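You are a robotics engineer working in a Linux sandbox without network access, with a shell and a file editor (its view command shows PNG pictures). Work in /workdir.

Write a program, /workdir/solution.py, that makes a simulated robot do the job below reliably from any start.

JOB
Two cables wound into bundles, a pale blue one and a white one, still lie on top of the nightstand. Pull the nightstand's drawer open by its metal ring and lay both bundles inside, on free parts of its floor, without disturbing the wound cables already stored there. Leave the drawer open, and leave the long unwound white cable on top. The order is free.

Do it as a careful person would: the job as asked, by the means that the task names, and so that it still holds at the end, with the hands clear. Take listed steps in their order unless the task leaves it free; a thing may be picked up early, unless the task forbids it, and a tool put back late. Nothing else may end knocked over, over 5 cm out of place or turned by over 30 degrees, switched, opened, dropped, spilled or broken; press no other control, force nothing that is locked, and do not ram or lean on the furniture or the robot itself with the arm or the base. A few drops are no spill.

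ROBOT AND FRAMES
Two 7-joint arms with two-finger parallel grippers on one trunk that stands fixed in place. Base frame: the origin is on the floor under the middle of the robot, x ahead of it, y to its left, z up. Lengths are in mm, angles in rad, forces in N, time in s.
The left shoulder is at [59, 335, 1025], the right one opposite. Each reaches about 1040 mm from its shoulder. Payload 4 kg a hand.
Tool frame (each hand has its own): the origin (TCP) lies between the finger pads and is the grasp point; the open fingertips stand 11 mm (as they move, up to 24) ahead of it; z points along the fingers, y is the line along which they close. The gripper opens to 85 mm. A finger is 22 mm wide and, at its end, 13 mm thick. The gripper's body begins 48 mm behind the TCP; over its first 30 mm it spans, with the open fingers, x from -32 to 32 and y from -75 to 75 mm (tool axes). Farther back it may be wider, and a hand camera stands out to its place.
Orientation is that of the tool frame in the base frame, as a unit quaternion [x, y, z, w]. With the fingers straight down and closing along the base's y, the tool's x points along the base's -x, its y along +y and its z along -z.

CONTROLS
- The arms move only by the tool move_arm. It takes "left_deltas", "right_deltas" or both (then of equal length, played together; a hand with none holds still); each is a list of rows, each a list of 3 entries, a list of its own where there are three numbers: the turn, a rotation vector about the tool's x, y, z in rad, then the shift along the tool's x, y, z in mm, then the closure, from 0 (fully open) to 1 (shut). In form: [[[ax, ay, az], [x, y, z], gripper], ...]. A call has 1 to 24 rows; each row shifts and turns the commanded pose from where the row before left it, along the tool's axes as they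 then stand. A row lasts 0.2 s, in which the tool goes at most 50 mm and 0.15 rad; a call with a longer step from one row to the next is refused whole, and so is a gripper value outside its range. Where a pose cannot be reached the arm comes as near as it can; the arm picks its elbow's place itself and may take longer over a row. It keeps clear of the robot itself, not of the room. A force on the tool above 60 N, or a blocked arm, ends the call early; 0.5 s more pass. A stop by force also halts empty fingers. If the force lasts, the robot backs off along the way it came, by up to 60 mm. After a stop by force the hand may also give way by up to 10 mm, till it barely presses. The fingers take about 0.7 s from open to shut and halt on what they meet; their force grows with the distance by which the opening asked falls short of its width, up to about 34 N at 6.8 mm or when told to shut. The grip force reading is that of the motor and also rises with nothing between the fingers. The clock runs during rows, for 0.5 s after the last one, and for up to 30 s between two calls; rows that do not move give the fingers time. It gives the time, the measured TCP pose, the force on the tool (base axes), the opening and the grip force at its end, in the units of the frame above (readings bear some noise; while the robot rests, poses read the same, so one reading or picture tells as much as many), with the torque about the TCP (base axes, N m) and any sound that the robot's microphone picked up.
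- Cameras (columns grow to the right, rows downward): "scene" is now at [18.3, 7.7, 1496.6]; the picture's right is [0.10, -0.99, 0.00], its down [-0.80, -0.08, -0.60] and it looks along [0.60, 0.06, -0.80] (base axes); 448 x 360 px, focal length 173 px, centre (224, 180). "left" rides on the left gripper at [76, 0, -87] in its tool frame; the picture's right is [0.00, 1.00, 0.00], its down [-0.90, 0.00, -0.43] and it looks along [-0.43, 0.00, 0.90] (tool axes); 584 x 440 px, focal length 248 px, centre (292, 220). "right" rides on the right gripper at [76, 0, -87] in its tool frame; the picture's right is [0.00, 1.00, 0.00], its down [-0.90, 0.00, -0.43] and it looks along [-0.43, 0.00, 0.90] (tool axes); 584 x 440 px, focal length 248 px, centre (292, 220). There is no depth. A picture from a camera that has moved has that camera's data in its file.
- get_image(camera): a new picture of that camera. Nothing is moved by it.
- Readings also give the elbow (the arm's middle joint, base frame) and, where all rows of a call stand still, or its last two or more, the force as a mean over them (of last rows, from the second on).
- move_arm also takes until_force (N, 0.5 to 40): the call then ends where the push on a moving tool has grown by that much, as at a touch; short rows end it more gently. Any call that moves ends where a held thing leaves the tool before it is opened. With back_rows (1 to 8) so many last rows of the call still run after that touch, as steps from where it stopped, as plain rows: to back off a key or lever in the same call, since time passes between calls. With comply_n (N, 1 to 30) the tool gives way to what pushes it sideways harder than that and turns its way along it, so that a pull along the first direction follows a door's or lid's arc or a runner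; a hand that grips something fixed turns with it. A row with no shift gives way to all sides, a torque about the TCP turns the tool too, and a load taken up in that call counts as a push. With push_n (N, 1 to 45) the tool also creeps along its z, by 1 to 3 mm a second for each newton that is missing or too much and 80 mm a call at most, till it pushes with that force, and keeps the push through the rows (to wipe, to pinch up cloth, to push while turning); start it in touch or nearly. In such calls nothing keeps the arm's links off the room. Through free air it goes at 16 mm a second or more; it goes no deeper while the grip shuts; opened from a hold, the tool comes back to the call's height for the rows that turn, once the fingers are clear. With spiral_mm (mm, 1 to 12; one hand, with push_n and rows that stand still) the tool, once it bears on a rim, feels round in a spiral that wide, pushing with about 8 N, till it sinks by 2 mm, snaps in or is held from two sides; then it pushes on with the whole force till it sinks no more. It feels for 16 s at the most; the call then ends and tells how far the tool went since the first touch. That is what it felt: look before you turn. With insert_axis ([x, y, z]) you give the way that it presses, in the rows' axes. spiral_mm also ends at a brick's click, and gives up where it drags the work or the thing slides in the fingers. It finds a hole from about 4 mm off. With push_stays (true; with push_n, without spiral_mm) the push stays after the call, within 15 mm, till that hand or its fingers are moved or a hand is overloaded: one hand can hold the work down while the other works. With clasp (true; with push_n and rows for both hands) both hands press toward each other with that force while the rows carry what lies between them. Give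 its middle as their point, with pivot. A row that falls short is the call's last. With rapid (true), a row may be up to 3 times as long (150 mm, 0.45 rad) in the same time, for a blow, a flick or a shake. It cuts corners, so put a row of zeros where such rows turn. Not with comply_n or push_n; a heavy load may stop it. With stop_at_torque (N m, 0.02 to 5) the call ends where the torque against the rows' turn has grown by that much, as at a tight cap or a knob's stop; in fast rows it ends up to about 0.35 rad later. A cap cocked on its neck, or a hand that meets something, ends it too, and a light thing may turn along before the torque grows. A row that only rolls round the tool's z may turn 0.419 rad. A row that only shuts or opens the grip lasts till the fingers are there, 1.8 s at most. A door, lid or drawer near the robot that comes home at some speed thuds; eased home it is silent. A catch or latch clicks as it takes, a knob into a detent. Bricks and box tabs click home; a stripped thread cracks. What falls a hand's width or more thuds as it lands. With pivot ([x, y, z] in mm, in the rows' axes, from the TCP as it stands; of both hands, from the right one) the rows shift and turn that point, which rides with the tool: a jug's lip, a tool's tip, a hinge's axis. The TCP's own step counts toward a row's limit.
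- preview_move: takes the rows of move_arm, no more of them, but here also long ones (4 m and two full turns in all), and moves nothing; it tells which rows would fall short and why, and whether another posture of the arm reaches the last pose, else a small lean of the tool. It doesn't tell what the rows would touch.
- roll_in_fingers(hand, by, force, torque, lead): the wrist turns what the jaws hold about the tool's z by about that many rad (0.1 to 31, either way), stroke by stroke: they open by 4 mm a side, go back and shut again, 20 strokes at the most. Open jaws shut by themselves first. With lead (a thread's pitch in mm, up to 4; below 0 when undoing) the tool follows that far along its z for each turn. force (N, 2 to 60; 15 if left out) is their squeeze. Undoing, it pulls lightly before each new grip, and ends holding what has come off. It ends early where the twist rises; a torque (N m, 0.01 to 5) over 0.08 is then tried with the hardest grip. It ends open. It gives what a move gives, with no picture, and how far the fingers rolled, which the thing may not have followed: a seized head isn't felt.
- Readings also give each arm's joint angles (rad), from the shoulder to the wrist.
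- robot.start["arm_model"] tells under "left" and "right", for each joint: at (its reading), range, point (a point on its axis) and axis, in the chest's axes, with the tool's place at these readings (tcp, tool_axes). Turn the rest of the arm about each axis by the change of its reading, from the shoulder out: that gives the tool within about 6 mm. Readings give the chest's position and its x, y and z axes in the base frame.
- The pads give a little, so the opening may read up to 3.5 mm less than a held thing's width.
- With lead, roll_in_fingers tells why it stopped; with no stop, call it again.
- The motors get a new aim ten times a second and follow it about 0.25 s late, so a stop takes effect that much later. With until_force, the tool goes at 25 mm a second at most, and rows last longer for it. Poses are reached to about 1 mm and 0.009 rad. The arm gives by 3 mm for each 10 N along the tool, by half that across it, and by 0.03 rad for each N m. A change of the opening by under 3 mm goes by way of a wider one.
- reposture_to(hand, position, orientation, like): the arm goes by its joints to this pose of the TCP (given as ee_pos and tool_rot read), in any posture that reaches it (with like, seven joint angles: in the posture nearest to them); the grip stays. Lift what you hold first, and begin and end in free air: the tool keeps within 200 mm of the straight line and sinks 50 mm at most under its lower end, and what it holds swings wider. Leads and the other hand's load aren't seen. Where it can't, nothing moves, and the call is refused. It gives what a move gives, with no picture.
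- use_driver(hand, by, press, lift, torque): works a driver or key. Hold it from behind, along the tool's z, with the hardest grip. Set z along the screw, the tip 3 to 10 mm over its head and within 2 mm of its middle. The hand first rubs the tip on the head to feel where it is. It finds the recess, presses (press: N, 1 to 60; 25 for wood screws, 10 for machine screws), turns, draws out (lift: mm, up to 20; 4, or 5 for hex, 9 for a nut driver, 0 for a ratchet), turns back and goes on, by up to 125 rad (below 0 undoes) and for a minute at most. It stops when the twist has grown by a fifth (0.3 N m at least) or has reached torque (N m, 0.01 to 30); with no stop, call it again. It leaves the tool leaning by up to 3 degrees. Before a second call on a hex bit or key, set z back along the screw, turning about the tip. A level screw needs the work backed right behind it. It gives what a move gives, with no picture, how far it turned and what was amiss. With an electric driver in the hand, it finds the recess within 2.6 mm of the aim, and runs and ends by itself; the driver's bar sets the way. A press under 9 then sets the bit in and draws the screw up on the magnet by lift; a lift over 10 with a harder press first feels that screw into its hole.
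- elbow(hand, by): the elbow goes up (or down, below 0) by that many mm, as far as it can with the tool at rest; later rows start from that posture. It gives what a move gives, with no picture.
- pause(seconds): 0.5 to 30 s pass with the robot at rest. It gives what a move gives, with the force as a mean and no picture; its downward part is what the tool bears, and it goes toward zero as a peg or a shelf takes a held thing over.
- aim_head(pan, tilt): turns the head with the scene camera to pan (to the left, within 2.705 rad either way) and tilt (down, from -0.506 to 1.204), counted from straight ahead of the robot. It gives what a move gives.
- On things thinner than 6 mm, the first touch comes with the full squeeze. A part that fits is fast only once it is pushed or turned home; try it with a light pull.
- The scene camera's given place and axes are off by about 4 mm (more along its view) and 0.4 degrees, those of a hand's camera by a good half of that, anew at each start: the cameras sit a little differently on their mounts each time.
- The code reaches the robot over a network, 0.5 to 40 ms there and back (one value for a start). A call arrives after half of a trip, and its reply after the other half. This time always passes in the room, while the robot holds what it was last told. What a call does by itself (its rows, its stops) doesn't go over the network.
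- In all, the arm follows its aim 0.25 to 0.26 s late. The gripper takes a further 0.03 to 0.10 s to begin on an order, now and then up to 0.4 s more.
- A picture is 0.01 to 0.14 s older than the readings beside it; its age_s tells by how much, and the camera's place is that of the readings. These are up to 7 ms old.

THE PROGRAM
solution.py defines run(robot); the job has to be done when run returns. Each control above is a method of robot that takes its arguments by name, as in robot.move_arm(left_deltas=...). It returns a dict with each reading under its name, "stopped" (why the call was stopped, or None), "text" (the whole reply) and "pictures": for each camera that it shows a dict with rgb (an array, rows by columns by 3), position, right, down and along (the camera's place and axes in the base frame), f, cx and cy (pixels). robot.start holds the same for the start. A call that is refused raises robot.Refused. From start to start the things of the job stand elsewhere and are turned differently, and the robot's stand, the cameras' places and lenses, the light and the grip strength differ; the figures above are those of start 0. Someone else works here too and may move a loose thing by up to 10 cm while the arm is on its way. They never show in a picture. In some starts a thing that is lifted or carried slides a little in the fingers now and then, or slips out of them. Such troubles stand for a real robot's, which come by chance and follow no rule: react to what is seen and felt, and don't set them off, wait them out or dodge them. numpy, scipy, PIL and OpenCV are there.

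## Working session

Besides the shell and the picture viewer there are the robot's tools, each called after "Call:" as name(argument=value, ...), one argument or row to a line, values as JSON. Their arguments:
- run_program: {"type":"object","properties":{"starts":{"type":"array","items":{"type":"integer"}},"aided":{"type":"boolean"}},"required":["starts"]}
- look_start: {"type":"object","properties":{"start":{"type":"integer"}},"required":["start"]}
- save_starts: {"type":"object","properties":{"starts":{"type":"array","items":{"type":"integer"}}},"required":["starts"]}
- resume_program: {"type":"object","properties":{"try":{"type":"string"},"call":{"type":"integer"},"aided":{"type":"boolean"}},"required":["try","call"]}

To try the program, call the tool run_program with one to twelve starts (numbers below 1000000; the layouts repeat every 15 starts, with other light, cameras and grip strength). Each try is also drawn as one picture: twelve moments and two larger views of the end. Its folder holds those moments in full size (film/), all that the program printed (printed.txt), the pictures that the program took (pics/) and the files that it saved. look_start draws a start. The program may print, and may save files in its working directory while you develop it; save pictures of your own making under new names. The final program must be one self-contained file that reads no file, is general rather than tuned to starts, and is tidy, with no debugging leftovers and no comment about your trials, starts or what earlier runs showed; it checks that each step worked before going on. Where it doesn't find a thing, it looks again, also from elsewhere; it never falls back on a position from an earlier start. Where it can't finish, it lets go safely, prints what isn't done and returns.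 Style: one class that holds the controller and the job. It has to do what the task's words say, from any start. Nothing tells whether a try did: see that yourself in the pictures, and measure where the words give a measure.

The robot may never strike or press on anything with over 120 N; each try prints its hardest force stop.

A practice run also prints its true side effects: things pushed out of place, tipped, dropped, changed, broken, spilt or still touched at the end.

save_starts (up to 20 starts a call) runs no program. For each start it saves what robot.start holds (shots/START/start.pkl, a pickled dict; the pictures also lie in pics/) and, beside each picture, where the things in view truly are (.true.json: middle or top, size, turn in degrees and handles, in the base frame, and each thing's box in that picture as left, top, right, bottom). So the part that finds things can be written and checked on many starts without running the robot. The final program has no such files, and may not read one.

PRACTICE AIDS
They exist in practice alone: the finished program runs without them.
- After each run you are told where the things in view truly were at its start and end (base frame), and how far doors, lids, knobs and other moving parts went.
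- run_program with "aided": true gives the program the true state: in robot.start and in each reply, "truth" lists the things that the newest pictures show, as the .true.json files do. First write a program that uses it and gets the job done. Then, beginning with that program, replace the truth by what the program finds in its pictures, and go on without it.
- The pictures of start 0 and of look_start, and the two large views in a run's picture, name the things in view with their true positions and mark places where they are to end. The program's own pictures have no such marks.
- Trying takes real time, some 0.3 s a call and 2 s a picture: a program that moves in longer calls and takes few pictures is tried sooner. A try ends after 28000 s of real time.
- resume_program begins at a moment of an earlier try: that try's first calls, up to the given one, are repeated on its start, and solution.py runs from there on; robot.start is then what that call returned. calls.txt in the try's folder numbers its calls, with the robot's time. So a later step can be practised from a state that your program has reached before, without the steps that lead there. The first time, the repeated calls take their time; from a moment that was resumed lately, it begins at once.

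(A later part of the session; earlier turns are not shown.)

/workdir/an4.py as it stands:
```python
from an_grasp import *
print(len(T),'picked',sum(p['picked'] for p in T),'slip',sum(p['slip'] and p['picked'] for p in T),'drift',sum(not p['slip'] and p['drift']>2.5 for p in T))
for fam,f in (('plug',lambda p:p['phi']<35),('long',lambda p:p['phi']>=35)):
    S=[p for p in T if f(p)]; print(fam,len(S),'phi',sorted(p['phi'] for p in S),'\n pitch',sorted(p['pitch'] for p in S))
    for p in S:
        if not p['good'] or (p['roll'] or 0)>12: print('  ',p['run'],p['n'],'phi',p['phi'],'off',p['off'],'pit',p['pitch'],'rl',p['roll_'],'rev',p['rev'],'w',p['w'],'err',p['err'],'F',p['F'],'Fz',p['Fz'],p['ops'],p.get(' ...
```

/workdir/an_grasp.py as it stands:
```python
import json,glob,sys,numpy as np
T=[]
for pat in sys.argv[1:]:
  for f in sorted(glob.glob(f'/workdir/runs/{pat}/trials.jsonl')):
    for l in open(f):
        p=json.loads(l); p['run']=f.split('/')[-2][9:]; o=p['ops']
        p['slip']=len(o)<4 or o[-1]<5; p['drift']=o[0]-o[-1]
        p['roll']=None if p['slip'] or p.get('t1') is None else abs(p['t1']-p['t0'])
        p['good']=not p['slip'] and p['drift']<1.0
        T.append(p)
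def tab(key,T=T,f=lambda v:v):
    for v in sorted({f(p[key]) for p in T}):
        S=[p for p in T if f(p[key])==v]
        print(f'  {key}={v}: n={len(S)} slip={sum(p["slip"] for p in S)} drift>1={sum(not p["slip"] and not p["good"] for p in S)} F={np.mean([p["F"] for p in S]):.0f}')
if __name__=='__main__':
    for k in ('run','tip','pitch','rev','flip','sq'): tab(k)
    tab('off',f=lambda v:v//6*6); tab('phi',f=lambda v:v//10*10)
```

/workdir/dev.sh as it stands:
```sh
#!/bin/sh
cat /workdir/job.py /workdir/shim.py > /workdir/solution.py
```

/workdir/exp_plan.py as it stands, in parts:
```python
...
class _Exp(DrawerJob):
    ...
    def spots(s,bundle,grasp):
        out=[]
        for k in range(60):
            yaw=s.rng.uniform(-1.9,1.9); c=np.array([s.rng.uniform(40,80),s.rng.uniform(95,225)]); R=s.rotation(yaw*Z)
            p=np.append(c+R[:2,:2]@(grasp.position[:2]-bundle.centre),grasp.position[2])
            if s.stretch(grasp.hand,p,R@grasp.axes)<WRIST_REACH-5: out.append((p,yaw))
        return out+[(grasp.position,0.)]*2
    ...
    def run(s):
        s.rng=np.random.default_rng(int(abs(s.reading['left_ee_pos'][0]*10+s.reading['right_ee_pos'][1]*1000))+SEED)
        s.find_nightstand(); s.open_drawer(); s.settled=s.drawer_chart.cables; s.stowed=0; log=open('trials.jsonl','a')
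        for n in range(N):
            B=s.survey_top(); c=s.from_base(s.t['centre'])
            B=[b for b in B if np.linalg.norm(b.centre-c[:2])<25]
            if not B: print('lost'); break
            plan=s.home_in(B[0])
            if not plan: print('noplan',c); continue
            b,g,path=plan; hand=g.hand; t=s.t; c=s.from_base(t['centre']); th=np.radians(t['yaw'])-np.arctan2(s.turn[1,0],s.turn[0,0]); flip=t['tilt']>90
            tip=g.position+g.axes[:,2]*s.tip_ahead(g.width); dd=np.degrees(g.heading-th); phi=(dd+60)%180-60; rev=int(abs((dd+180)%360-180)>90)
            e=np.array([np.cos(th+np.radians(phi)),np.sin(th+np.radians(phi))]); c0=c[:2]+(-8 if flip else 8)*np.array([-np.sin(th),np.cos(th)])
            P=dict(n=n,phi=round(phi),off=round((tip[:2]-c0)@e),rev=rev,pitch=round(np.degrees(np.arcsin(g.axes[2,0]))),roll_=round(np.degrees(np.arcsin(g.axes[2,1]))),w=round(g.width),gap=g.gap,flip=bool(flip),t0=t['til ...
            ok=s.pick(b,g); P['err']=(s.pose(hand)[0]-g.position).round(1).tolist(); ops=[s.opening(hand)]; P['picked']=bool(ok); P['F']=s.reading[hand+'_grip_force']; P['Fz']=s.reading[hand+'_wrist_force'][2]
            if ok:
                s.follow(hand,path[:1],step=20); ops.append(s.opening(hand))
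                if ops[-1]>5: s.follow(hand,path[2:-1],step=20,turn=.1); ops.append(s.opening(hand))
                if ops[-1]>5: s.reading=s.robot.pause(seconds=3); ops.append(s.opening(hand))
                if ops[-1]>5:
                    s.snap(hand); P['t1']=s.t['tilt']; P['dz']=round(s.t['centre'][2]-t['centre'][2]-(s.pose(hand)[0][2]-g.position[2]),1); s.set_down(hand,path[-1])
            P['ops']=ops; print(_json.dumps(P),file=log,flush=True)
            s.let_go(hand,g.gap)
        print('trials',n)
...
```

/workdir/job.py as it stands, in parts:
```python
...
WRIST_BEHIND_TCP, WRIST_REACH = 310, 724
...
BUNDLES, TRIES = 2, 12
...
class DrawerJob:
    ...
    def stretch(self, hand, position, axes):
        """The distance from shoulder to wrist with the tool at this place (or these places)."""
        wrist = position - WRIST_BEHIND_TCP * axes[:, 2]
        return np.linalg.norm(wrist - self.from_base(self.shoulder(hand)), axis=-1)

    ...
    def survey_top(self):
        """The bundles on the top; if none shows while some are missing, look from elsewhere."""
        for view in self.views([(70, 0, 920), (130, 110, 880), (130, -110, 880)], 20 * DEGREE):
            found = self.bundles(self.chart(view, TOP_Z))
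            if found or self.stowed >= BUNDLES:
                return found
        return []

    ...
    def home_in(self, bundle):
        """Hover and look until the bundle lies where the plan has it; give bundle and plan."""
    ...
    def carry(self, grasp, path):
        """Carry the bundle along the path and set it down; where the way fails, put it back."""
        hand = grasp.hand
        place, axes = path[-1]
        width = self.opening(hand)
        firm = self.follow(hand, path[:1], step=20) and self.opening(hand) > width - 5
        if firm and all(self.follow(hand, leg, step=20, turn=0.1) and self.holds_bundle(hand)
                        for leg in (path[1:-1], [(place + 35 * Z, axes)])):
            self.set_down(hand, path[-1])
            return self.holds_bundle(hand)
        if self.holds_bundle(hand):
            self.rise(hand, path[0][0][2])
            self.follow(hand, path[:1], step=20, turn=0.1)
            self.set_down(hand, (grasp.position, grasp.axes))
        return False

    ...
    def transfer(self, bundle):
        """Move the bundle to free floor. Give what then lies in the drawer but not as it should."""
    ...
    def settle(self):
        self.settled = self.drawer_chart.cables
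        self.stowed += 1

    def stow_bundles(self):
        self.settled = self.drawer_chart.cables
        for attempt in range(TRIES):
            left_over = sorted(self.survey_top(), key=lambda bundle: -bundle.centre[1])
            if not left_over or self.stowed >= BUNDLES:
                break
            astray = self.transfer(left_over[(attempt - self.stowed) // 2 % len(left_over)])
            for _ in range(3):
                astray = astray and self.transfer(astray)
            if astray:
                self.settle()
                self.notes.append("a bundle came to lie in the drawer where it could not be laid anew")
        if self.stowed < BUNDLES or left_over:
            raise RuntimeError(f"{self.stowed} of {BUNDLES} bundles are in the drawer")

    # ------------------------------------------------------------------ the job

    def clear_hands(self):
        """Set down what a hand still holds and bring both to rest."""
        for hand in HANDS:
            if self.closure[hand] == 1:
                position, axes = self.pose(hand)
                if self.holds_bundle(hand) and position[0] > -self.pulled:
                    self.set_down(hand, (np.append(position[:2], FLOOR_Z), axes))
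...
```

```bash
cd /workdir && python an4.py '018*'
```

```text
144 picked 144 slip 0 drift 5
plug 40 phi [-34, -30, -29, -29, -27, -27, -26, -26, -26, -25, -25, -25, -25, -24, -24, -24, -24, -24, -24, -24, -23, -23, -23, -23, -23, -22, -22, -22, -22, -21, -21, -21, -20, -19, -19, -18, -17, -16, -16, -12] 
 pitch [0, 0, 0, 6, 12, 12, 12, 12, 12, 12, 12, 12, 12, 12, 12, 18, 18, 18, 18, 18, 18, 18, 18, 18, 18, 18, 18, 18, 18, 18, 18, 18, 18, 18, 24, 24, 24, 24, 24, 24]
long 104 phi [52, 53, 53, 54, 54, 55, 56, 56, 57, 58, 58, 58, 58, 58, 58, 59, 59, 59, 59, 59, 59, 60, 60, 60, 60, 60, 60, 60, 60, 61, 61, 61, 61, 62, 62, 63, 63, 63, 63, 64, 64, 66, 67, 68, 79, 80, 80, 81, 81, 81, 81, 82, 82, 82, 82, 82, 82, 83, 83, 83, 83, 83, 83, 83, 83, 83, 83, 84, 84, 84, 84, 84, 84, 84, 84, 84, 84, 84, 84, 85, 85, 85, 85, 85, 85, 85, 85, 85, 85, 85, 85, 85, 86, 86, 86, 86, 86, 87, 87, 87, 87, 87, 87, 90] 
 pitch [0, 0, 0, 0, 0, 0, 0, 0, 0, 0, 0, 0, 0, 0, 0, 0, 0, 6, 6, 6, 6, 6, 6, 6, 6, 12, 12, 12, 12, 12, 12, 12, 12, 12, 12, 12, 12, 12, 12, 12, 12, 12, 12, 12, 18, 18, 18, 18, 18, 18, 18, 18, 18, 18, 18, 18, 18, 18, 18, 18, 18, 18, 18, 18, 18, 24, 24, 24, 24, 24, 24, 24, 24, 24, 24, 24, 24, 24, 24, 24, 24, 24, 24, 24, 24, 24, 24, 24, 24, 30, 30, 30, 30, 30, 30, 30, 30, 30, 36, 36, 36, 36, 36, 36]
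   103 17 phi 84 off 1 pit 0 rl 0 rev 0 w 70 err [4.6, -0.8, 9.4] F 42.3 Fz 6.5 [65.4, 64.0, 62.6, 62.6] 16 -11.2  6.5
   105 6 phi 84 off -1 pit 24 rl 0 rev 0 w 71 err [-0.9, -0.6, 1.0] F 31.6 Fz 2.7 [69.4, 69.4, 67.7, 67.7] 12 -3.6  8.5
   105 7 phi 64 off -8 pit 24 rl 0 rev 0 w 76 err [-1.6, 0.4, 0.3] F 33.2 Fz 0.7 [74.4, 74.4, 72.9, 72.9] 10 -3.6  8.2
   105 14 phi 86 off 2 pit 24 rl 0 rev 0 w 72 err [0.8, 0.1, 0.5] F 32.6 Fz -0.4 [70.8, 62.6, 62.6, 62.6] 22 -10.4  7.9
   107 17 phi 85 off 5 pit 6 rl -4 rev 0 w 68 err [0.7, -0.9, 5.5] F 34.9 Fz 5.4 [64.7, 62.6, 62.6, 62.6] 14 -6.3  7.4
   22 0 phi 87 off 0 pit 18 rl 0 rev 0 w 73 err [0.3, -2.4, 0.9] F 43.2 Fz 2.5 [70.9, 70.9, 67.9, 67.9] 12 -3.3  7.7
   22 3 phi 83 off 2 pit 12 rl 0 rev 0 w 71 err [0.6, -0.7, 0.6] F 42.0 Fz 1.8 [70.0, 70.0, 68.8, 68.8] 10 -0.1  6.8
   22 4 phi 66 off -7 pit 18 rl 0 rev 0 w 76 err [-0.0, 0.4, 2.4] F 44.5 Fz 1.9 [74.3, 74.3, 72.4, 72.4] 10 -6.2  9.2
   22 6 phi 86 off -2 pit 12 rl 0 rev 0 w 73 err [1.5, -0.2, 0.6] F 42.7 Fz 3.4 [70.8, 70.8, 67.8, 67.8] 9 2.0  7.1
   27 14 phi 84 off -3 pit 30 rl 0 rev 1 w 70 err [0.9, -1.4, 0.4] F 36.3 Fz 2.3 [68.8, 63.6, 63.6, 63.6] 10 -2.8  9.3
   27 18 phi 85 off -1 pit 24 rl 0 rev 1 w 70 err [2.3, -1.3, 3.2] F 35.0 Fz 6.2 [65.9, 64.8, 64.8, 64.8] 11 -3.9  8.1
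   27 20 phi 90 off -3 pit 30 rl 0 rev 0 w 72 err [0.9, -0.0, 4.6] F 36.0 Fz 3.2 [64.8, 63.5, 63.5, 63.5] 11 -5.3  8.3
```

```bash
cd /workdir && sed -i 's/self.opening(hand) > width - 5/self.opening(hand) > width - 10/' job.py && python - <<'E'
s=open('exp_plan.py').read()
s=s.replace("            plan=s.home_in(B[0])\n","            global WRIST_REACH; WRIST_REACH=s.rng.uniform(660,700)\n            plan=s.home_in(B[0])\n            if not plan: print('noplan',c.round(),s.t['yaw'],round(WRIST_REACH)); WRIST_REACH=724; plan=s.home_in(B[0])\n")
s=s.replace("if s.stretch(grasp.hand,p,R@grasp.axes)<WRIST_REACH-5","if s.stretch(grasp.hand,p,R@grasp.axes)<719").replace("SEED=1","SEED=2")
open('exp_far.py','w').write(s)
E
cat job.py exp_far.py > solution.py
```

```text
(no output)
```

Call:
run_program(
  starts=[102,105,22],
  aided=true,
)

```text
start 102: the program ran to its end; ended at 890 s after 612 calls; force stops 0; side effects: none; picture: runs/019_start102/film.png
truly, at the start (base frame, mm): nightstand drawer middle [950.0, -49.0, 419.0], slid to 0.0 (shut 0.0, open 300.0); wound cable middle [805.0, 157.0, 529.0], turned -174.0 degrees; wound cable middle [815.0, -126.0, 534.0], turned -136.0 degrees
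truly, at the end (base frame, mm): nightstand drawer middle [667.0, -49.0, 419.0], slid to 282.8 (shut 0.0, open 300.0); wound cable middle [810.0, 149.0, 529.0], turned -90.0 degrees; nightstand drawer top [647.0, -49.0, 390.0], turned -90.0 degrees; wound cable middle [815.0, -126.0, 534.0], turned -136.0 degrees; small plug middle [868.0, -46.0, 523.0], turned 123.0 degrees; wound cable middle [708.0, -60.0, 400.0], turned -90.0 degrees; charging cable middle [1050.0, -20.0, 523.0]; handset middle [614.0, -627.0, 606.0], turned -90.0 degrees; wound cable middle [688.0, -172.0, 399.0], turned -90.0 degrees; nightstand drawer ring middle [475.0, -49.0, 435.0], turned to -0.0 degrees (shut 0.0, open 100.0); star key middle [573.0, -684.0, 585.0], slid to -0.0 (shut 0.0, open 2.0); do not disturb switch middle [1191.0, 73.0, 788.0], turned to -4.5 degrees (shut -4.0, open 4.0); handset cord middle [372.0, -683.0, 559.0]; please clean switch middle [1191.0, 42.0, 788.0], turned to -4.5 degrees (shut -4.0, open 4.0); seven key middle [597.0, -684.0, 585.0], slid to -0.0 (shut 0.0, open 2.0)
truly, parts that move: nightstand drawer slides from 0 (shut) to 300 (open) mm: 0 at the start, 0 to 282.8 on the way, 282.8 at the end; nightstand drawer ring turns from 0 (shut) to 100 (open) degrees: 0 at the start, 0 to 51.1 on the way, -0 at the end; room light switch turns from -4 (shut) to 4 (open) degrees: 4.5 at the start, 4.5 to 4.5 on the way, 4.5 at the end; hall light switch turns from -4 (shut) to 4 (open) degrees: 4.5 at the start, 4.5 to 4.5 on the way, 4.5 at the end; please clean switch turns from -4 (shut) to 4 (open) degrees: -4.5 at the start, -4.5 to -4.5 on the way, -4.5 at the end; do not disturb switch turns from -4 (shut) to 4 (open) degrees: -4.5 at the start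, -4.5 to -4.5 on the way, -4.5 at the end; star key slides from 0 (shut) to 2 (open) mm: -0 at the start, -0 to -0 on the way, -0 at the end; seven key slides from 0 (shut) to 2 (open) mm: -0 at the start, -0 to -0 on the way, -0 at the end
The drawer is open by 286 mm.
trials 23

start 105: the program ran to its end; ended at 713 s after 529 calls; force stops 0; side effects: none; picture: runs/019_start105/film.png
truly, at the start (base frame, mm): nightstand drawer middle [950.0, 50.0, 419.0], slid to 0.0 (shut 0.0, open 300.0); wound cable middle [833.0, 158.0, 529.0], turned -129.0 degrees; wound cable middle [853.0, -48.0, 534.0], turned 176.0 degrees; handset middle [614.0, -527.0, 606.0], turned -90.0 degrees; telephone middle [615.0, -575.0, 571.0], turned -90.0 degrees
truly, at the end (base frame, mm): nightstand drawer middle [666.0, 50.0, 419.0], slid to 283.8 (shut 0.0, open 300.0); wound cable middle [814.0, 158.0, 529.0], turned -84.0 degrees; nightstand drawer top [646.0, 50.0, 390.0], turned -90.0 degrees; wound cable middle [853.0, -48.0, 534.0], turned 176.0 degrees; small plug middle [868.0, 53.0, 523.0], turned 123.0 degrees; wound cable middle [708.0, 40.0, 400.0], turned -90.0 degrees; charging cable middle [1050.0, 79.0, 523.0]; wound cable middle [687.0, -72.0, 399.0], turned -90.0 degrees; handset middle [614.0, -527.0, 606.0], turned -90.0 degrees; star key middle [573.0, -584.0, 585.0], slid to -0.0 (shut 0.0, open 2.0); handset cord middle [372.0, -583.0, 559.0]; seven key middle [597.0, -584.0, 585.0], slid to -0.0 (shut 0.0, open 2.0); zero key middle [573.0, -606.0, 585.0], slid to -0.0 (shut 0.0, open 2.0); four key middle [621.0, -584.0, 585.0], slid to -0.0 (shut 0.0, open 2.0); eight key middle [597.0, -606.0, 585.0], slid to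 -0.0 (shut 0.0, open 2.0); telephone middle [615.0, -575.0, 571.0], turned -90.0 degrees
truly, parts that move: nightstand drawer slides from 0 (shut) to 300 (open) mm: 0 at the start, 0 to 283.8 on the way, 283.8 at the end; nightstand drawer ring turns from 0 (shut) to 100 (open) degrees: 0 at the start, 0 to 63.4 on the way, -0 at the end; room light switch turns from -4 (shut) to 4 (open) degrees: 4.5 at the start, 4.5 to 4.5 on the way, 4.5 at the end; hall light switch turns from -4 (shut) to 4 (open) degrees: 4.5 at the start, 4.5 to 4.5 on the way, 4.5 at the end; wall bed lamp switch turns from -4 (shut) to 4 (open) degrees: -4.5 at the start, -4.5 to -4.5 on the way, -4.5 at the end; please clean switch turns from -4 (shut) to 4 (open) degrees: -4.5 at the start, -4.5 to -4.5 on the way, -4.5 at the end; night light switch turns from -4 (shut) to 4 (open) degrees: -4.5 at the start, -4.5 to -4.5 on the way, -4.5 at the end; do not disturb switch turns from -4 (shut) to 4 (open) degrees: -4.5 at the start, -4.5 to -4.5 on the way, -4.5 at the end
The drawer is open by 287 mm.
trials 23

start 22: the program ran to its end; ended at 784 s after 542 calls; force stops 0; side effects: none; picture: runs/019_start22/film.png
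truly, at the start (base frame, mm): nightstand drawer middle [900.0, -50.0, 419.0], slid to 0.0 (shut 0.0, open 300.0); wound cable middle [740.0, 14.0, 529.0], turned -97.0 degrees; wound cable middle [761.0, -126.0, 534.0], turned -124.0 degrees
truly, at the end (base frame, mm): nightstand drawer middle [618.0, -50.0, 419.0], slid to 281.7 (shut 0.0, open 300.0); wound cable middle [765.0, 86.0, 529.0], turned -47.0 degrees; nightstand drawer top [598.0, -50.0, 390.0], turned -90.0 degrees; wound cable middle [761.0, -126.0, 534.0], turned -124.0 degrees; small plug middle [818.0, -47.0, 523.0], turned 123.0 degrees; wound cable middle [660.0, -60.0, 400.0], turned -90.0 degrees; charging cable middle [1000.0, -21.0, 523.0]; wide plug middle [933.0, -182.0, 524.0], turned -171.0 degrees; wound cable middle [639.0, -172.0, 399.0], turned -90.0 degrees; wound cable middle [657.0, -253.0, 403.0], turned -89.0 degrees; wound cable middle [558.0, -215.0, 401.0], turned -90.0 degrees; wound cable middle [488.0, -166.0, 401.0], turned -90.0 degrees; do not disturb switch middle [1141.0, 72.0, 788.0], turned to -4.5 degrees (shut -4.0, open 4.0); please clean switch middle [1141.0, 42.0, 788.0], turned to -4.5 degrees (shut -4.0, open 4.0); wound cable middle [524.0, -230.0, 401.0], turned -90.0 degrees; hall light switch middle [1141.0, -14.0, 787.0], turned to 4.5 degrees (shut -4.0, open 4.0)
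truly, parts that move: nightstand drawer slides from 0 (shut) to 300 (open) mm: 0 at the start, 0 to 281.7 on the way, 281.7 at the end; nightstand drawer ring turns from 0 (shut) to 100 (open) degrees: 0 at the start, 0 to 54.8 on the way, 0.3 at the end; room light switch turns from -4 (shut) to 4 (open) degrees: 4.5 at the start, 4.5 to 4.5 on the way, 4.5 at the end; hall light switch turns from -4 (shut) to 4 (open) degrees: 4.5 at the start, 4.5 to 4.5 on the way, 4.5 at the end; wall bed lamp switch turns from -4 (shut) to 4 (open) degrees: -4.5 at the start, -4.5 to -4.5 on the way, -4.5 at the end; window bed lamp switch turns from -4 (shut) to 4 (open) degrees: -4.5 at the start, -4.5 to -4.5 on the way, -4.5 at the end; night light switch turns from -4 (shut) to 4 (open) degrees: -4.5 at the start, -4.5 to -4.5 on the way, -4.5 at the end; please clean switch turns from -4 (shut) to 4 (open) degrees: -4.5 at the start, -4.5 to -4.5 on the way, -4.5 at the end
The drawer is open by 284 mm.
trials 23
```

```bash
cd /workdir && python an4.py '019*'
```

```text
72 picked 72 slip 3 drift 1
plug 53 phi [-35, -35, -33, -31, -31, -31, -29, -27, -27, -27, -27, -26, -26, -26, -26, -25, -25, -25, -25, -25, -24, -24, -24, -24, -24, -23, -23, -23, -23, -23, -23, -22, -22, -22, -22, -21, -21, -20, -18, -18, -18, -17, -16, -16, -15, -14, -14, -13, -11, -11, -9, -8, -8] 
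 pitch [12, 18, 18, 18, 18, 24, 24, 24, 24, 24, 24, 24, 24, 24, 24, 24, 24, 24, 24, 24, 30, 30, 30, 30, 30, 30, 30, 30, 30, 30, 30, 30, 30, 30, 30, 30, 30, 30, 30, 30, 36, 36, 36, 36, 36, 36, 36, 36, 36, 36, 42, 42, 48]
   102 12 phi -15 off 15 pit 30 rl 0 rev 1 w 47 err [0.4, -0.9, 0.2] F 35.8 Fz -0.5 [46.4, 45.2, 45.2, 45.2] 17 -2.0  9.3
   105 10 phi -33 off 18 pit 30 rl 0 rev 1 w 47 err [0.7, -0.3, 1.4] F 32.3 Fz 3.9 [46.0, 0.0] None None  9.6
   105 16 phi -35 off 17 pit 30 rl 0 rev 1 w 48 err [0.3, 0.1, 1.6] F 31.8 Fz 3.1 [45.9, 0.1] None None  10.8
   22 1 phi -31 off 19 pit 24 rl 0 rev 1 w 48 err [-0.9, 1.1, 1.5] F 42.6 Fz 0.8 [46.9, 46.9, 45.8, 45.8] 12 -3.1  9.7
long 19 phi [59, 77, 77, 81, 82, 83, 84, 84, 84, 85, 86, 86, 87, 88, 88, 88, 89, 90, 91] 
 pitch [24, 24, 24, 24, 24, 24, 24, 30, 30, 30, 30, 30, 30, 36, 36, 42, 42, 42, 48]
   22 11 phi 82 off -5 pit 24 rl 0 rev 1 w 72 err [0.1, -1.7, 1.3] F 42.0 Fz 2.2 [67.0, 67.0, 64.9, 64.7] 9 -2.7  7.6
   22 12 phi 86 off -1 pit 30 rl 0 rev 1 w 73 err [0.8, 1.3, 1.1] F 43.2 Fz 3.3 [69.6, 63.0, 63.0, 63.0] 12 -6.2  8.8
   22 18 phi 90 off 1 pit 24 rl 0 rev 1 w 74 err [3.9, 1.1, 5.0] F 42.8 Fz 4.9 [65.5, 63.9, 63.9, 63.9] 12 -6.8  9.6
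   22 19 phi 88 off -1 pit 24 rl 0 rev 1 w 73 err [0.7, -0.4, 1.1] F 41.5 Fz 3.8 [69.5, 0.0] None None  7.4
```

```bash
cd /workdir && python - <<'E'
s=open('job.py').read()
a=s.index('    def stow_bundles(self):'); b=s.index('    # ------------------------------------------------------------------ the job')
s=s[:a]+'''    def stow_bundles(self):
        """Move bundle after bundle, turning to the other one where two attempts have failed."""
        self.settled = self.drawer_chart.cables
        left_over = self.survey_top()
        for attempt in range(TRIES):
            if not left_over or self.stowed >= BUNDLES:
                break
            left_over.sort(key=lambda bundle: -bundle.centre[1])
            astray = self.transfer(left_over[(attempt - self.stowed) // 2 % len(left_over)])
            for _ in range(3):
                astray = astray and self.transfer(astray)
            if astray:
                self.settle()
                self.notes.append("a bundle lies astray in the drawer and could not be laid anew")
            left_over = self.survey_top()
        if self.stowed < BUNDLES or left_over:
            raise RuntimeError(f"{self.stowed} of {BUNDLES} bundles were laid in the drawer and "
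                               f"{len(left_over)} can still be seen on the top")

'''+s[b:]
open('job.py','w').write(s)
E
awk 'length>105{print FILENAME": "FNR": "length}' job.py; ./dev.sh
```

```text
job.py: 299: 107
job.py: 315: 106
job.py: 407: 109
job.py: 598: 106
job.py: 655: 108
job.py: 726: 107
job.py: 751: 107
```

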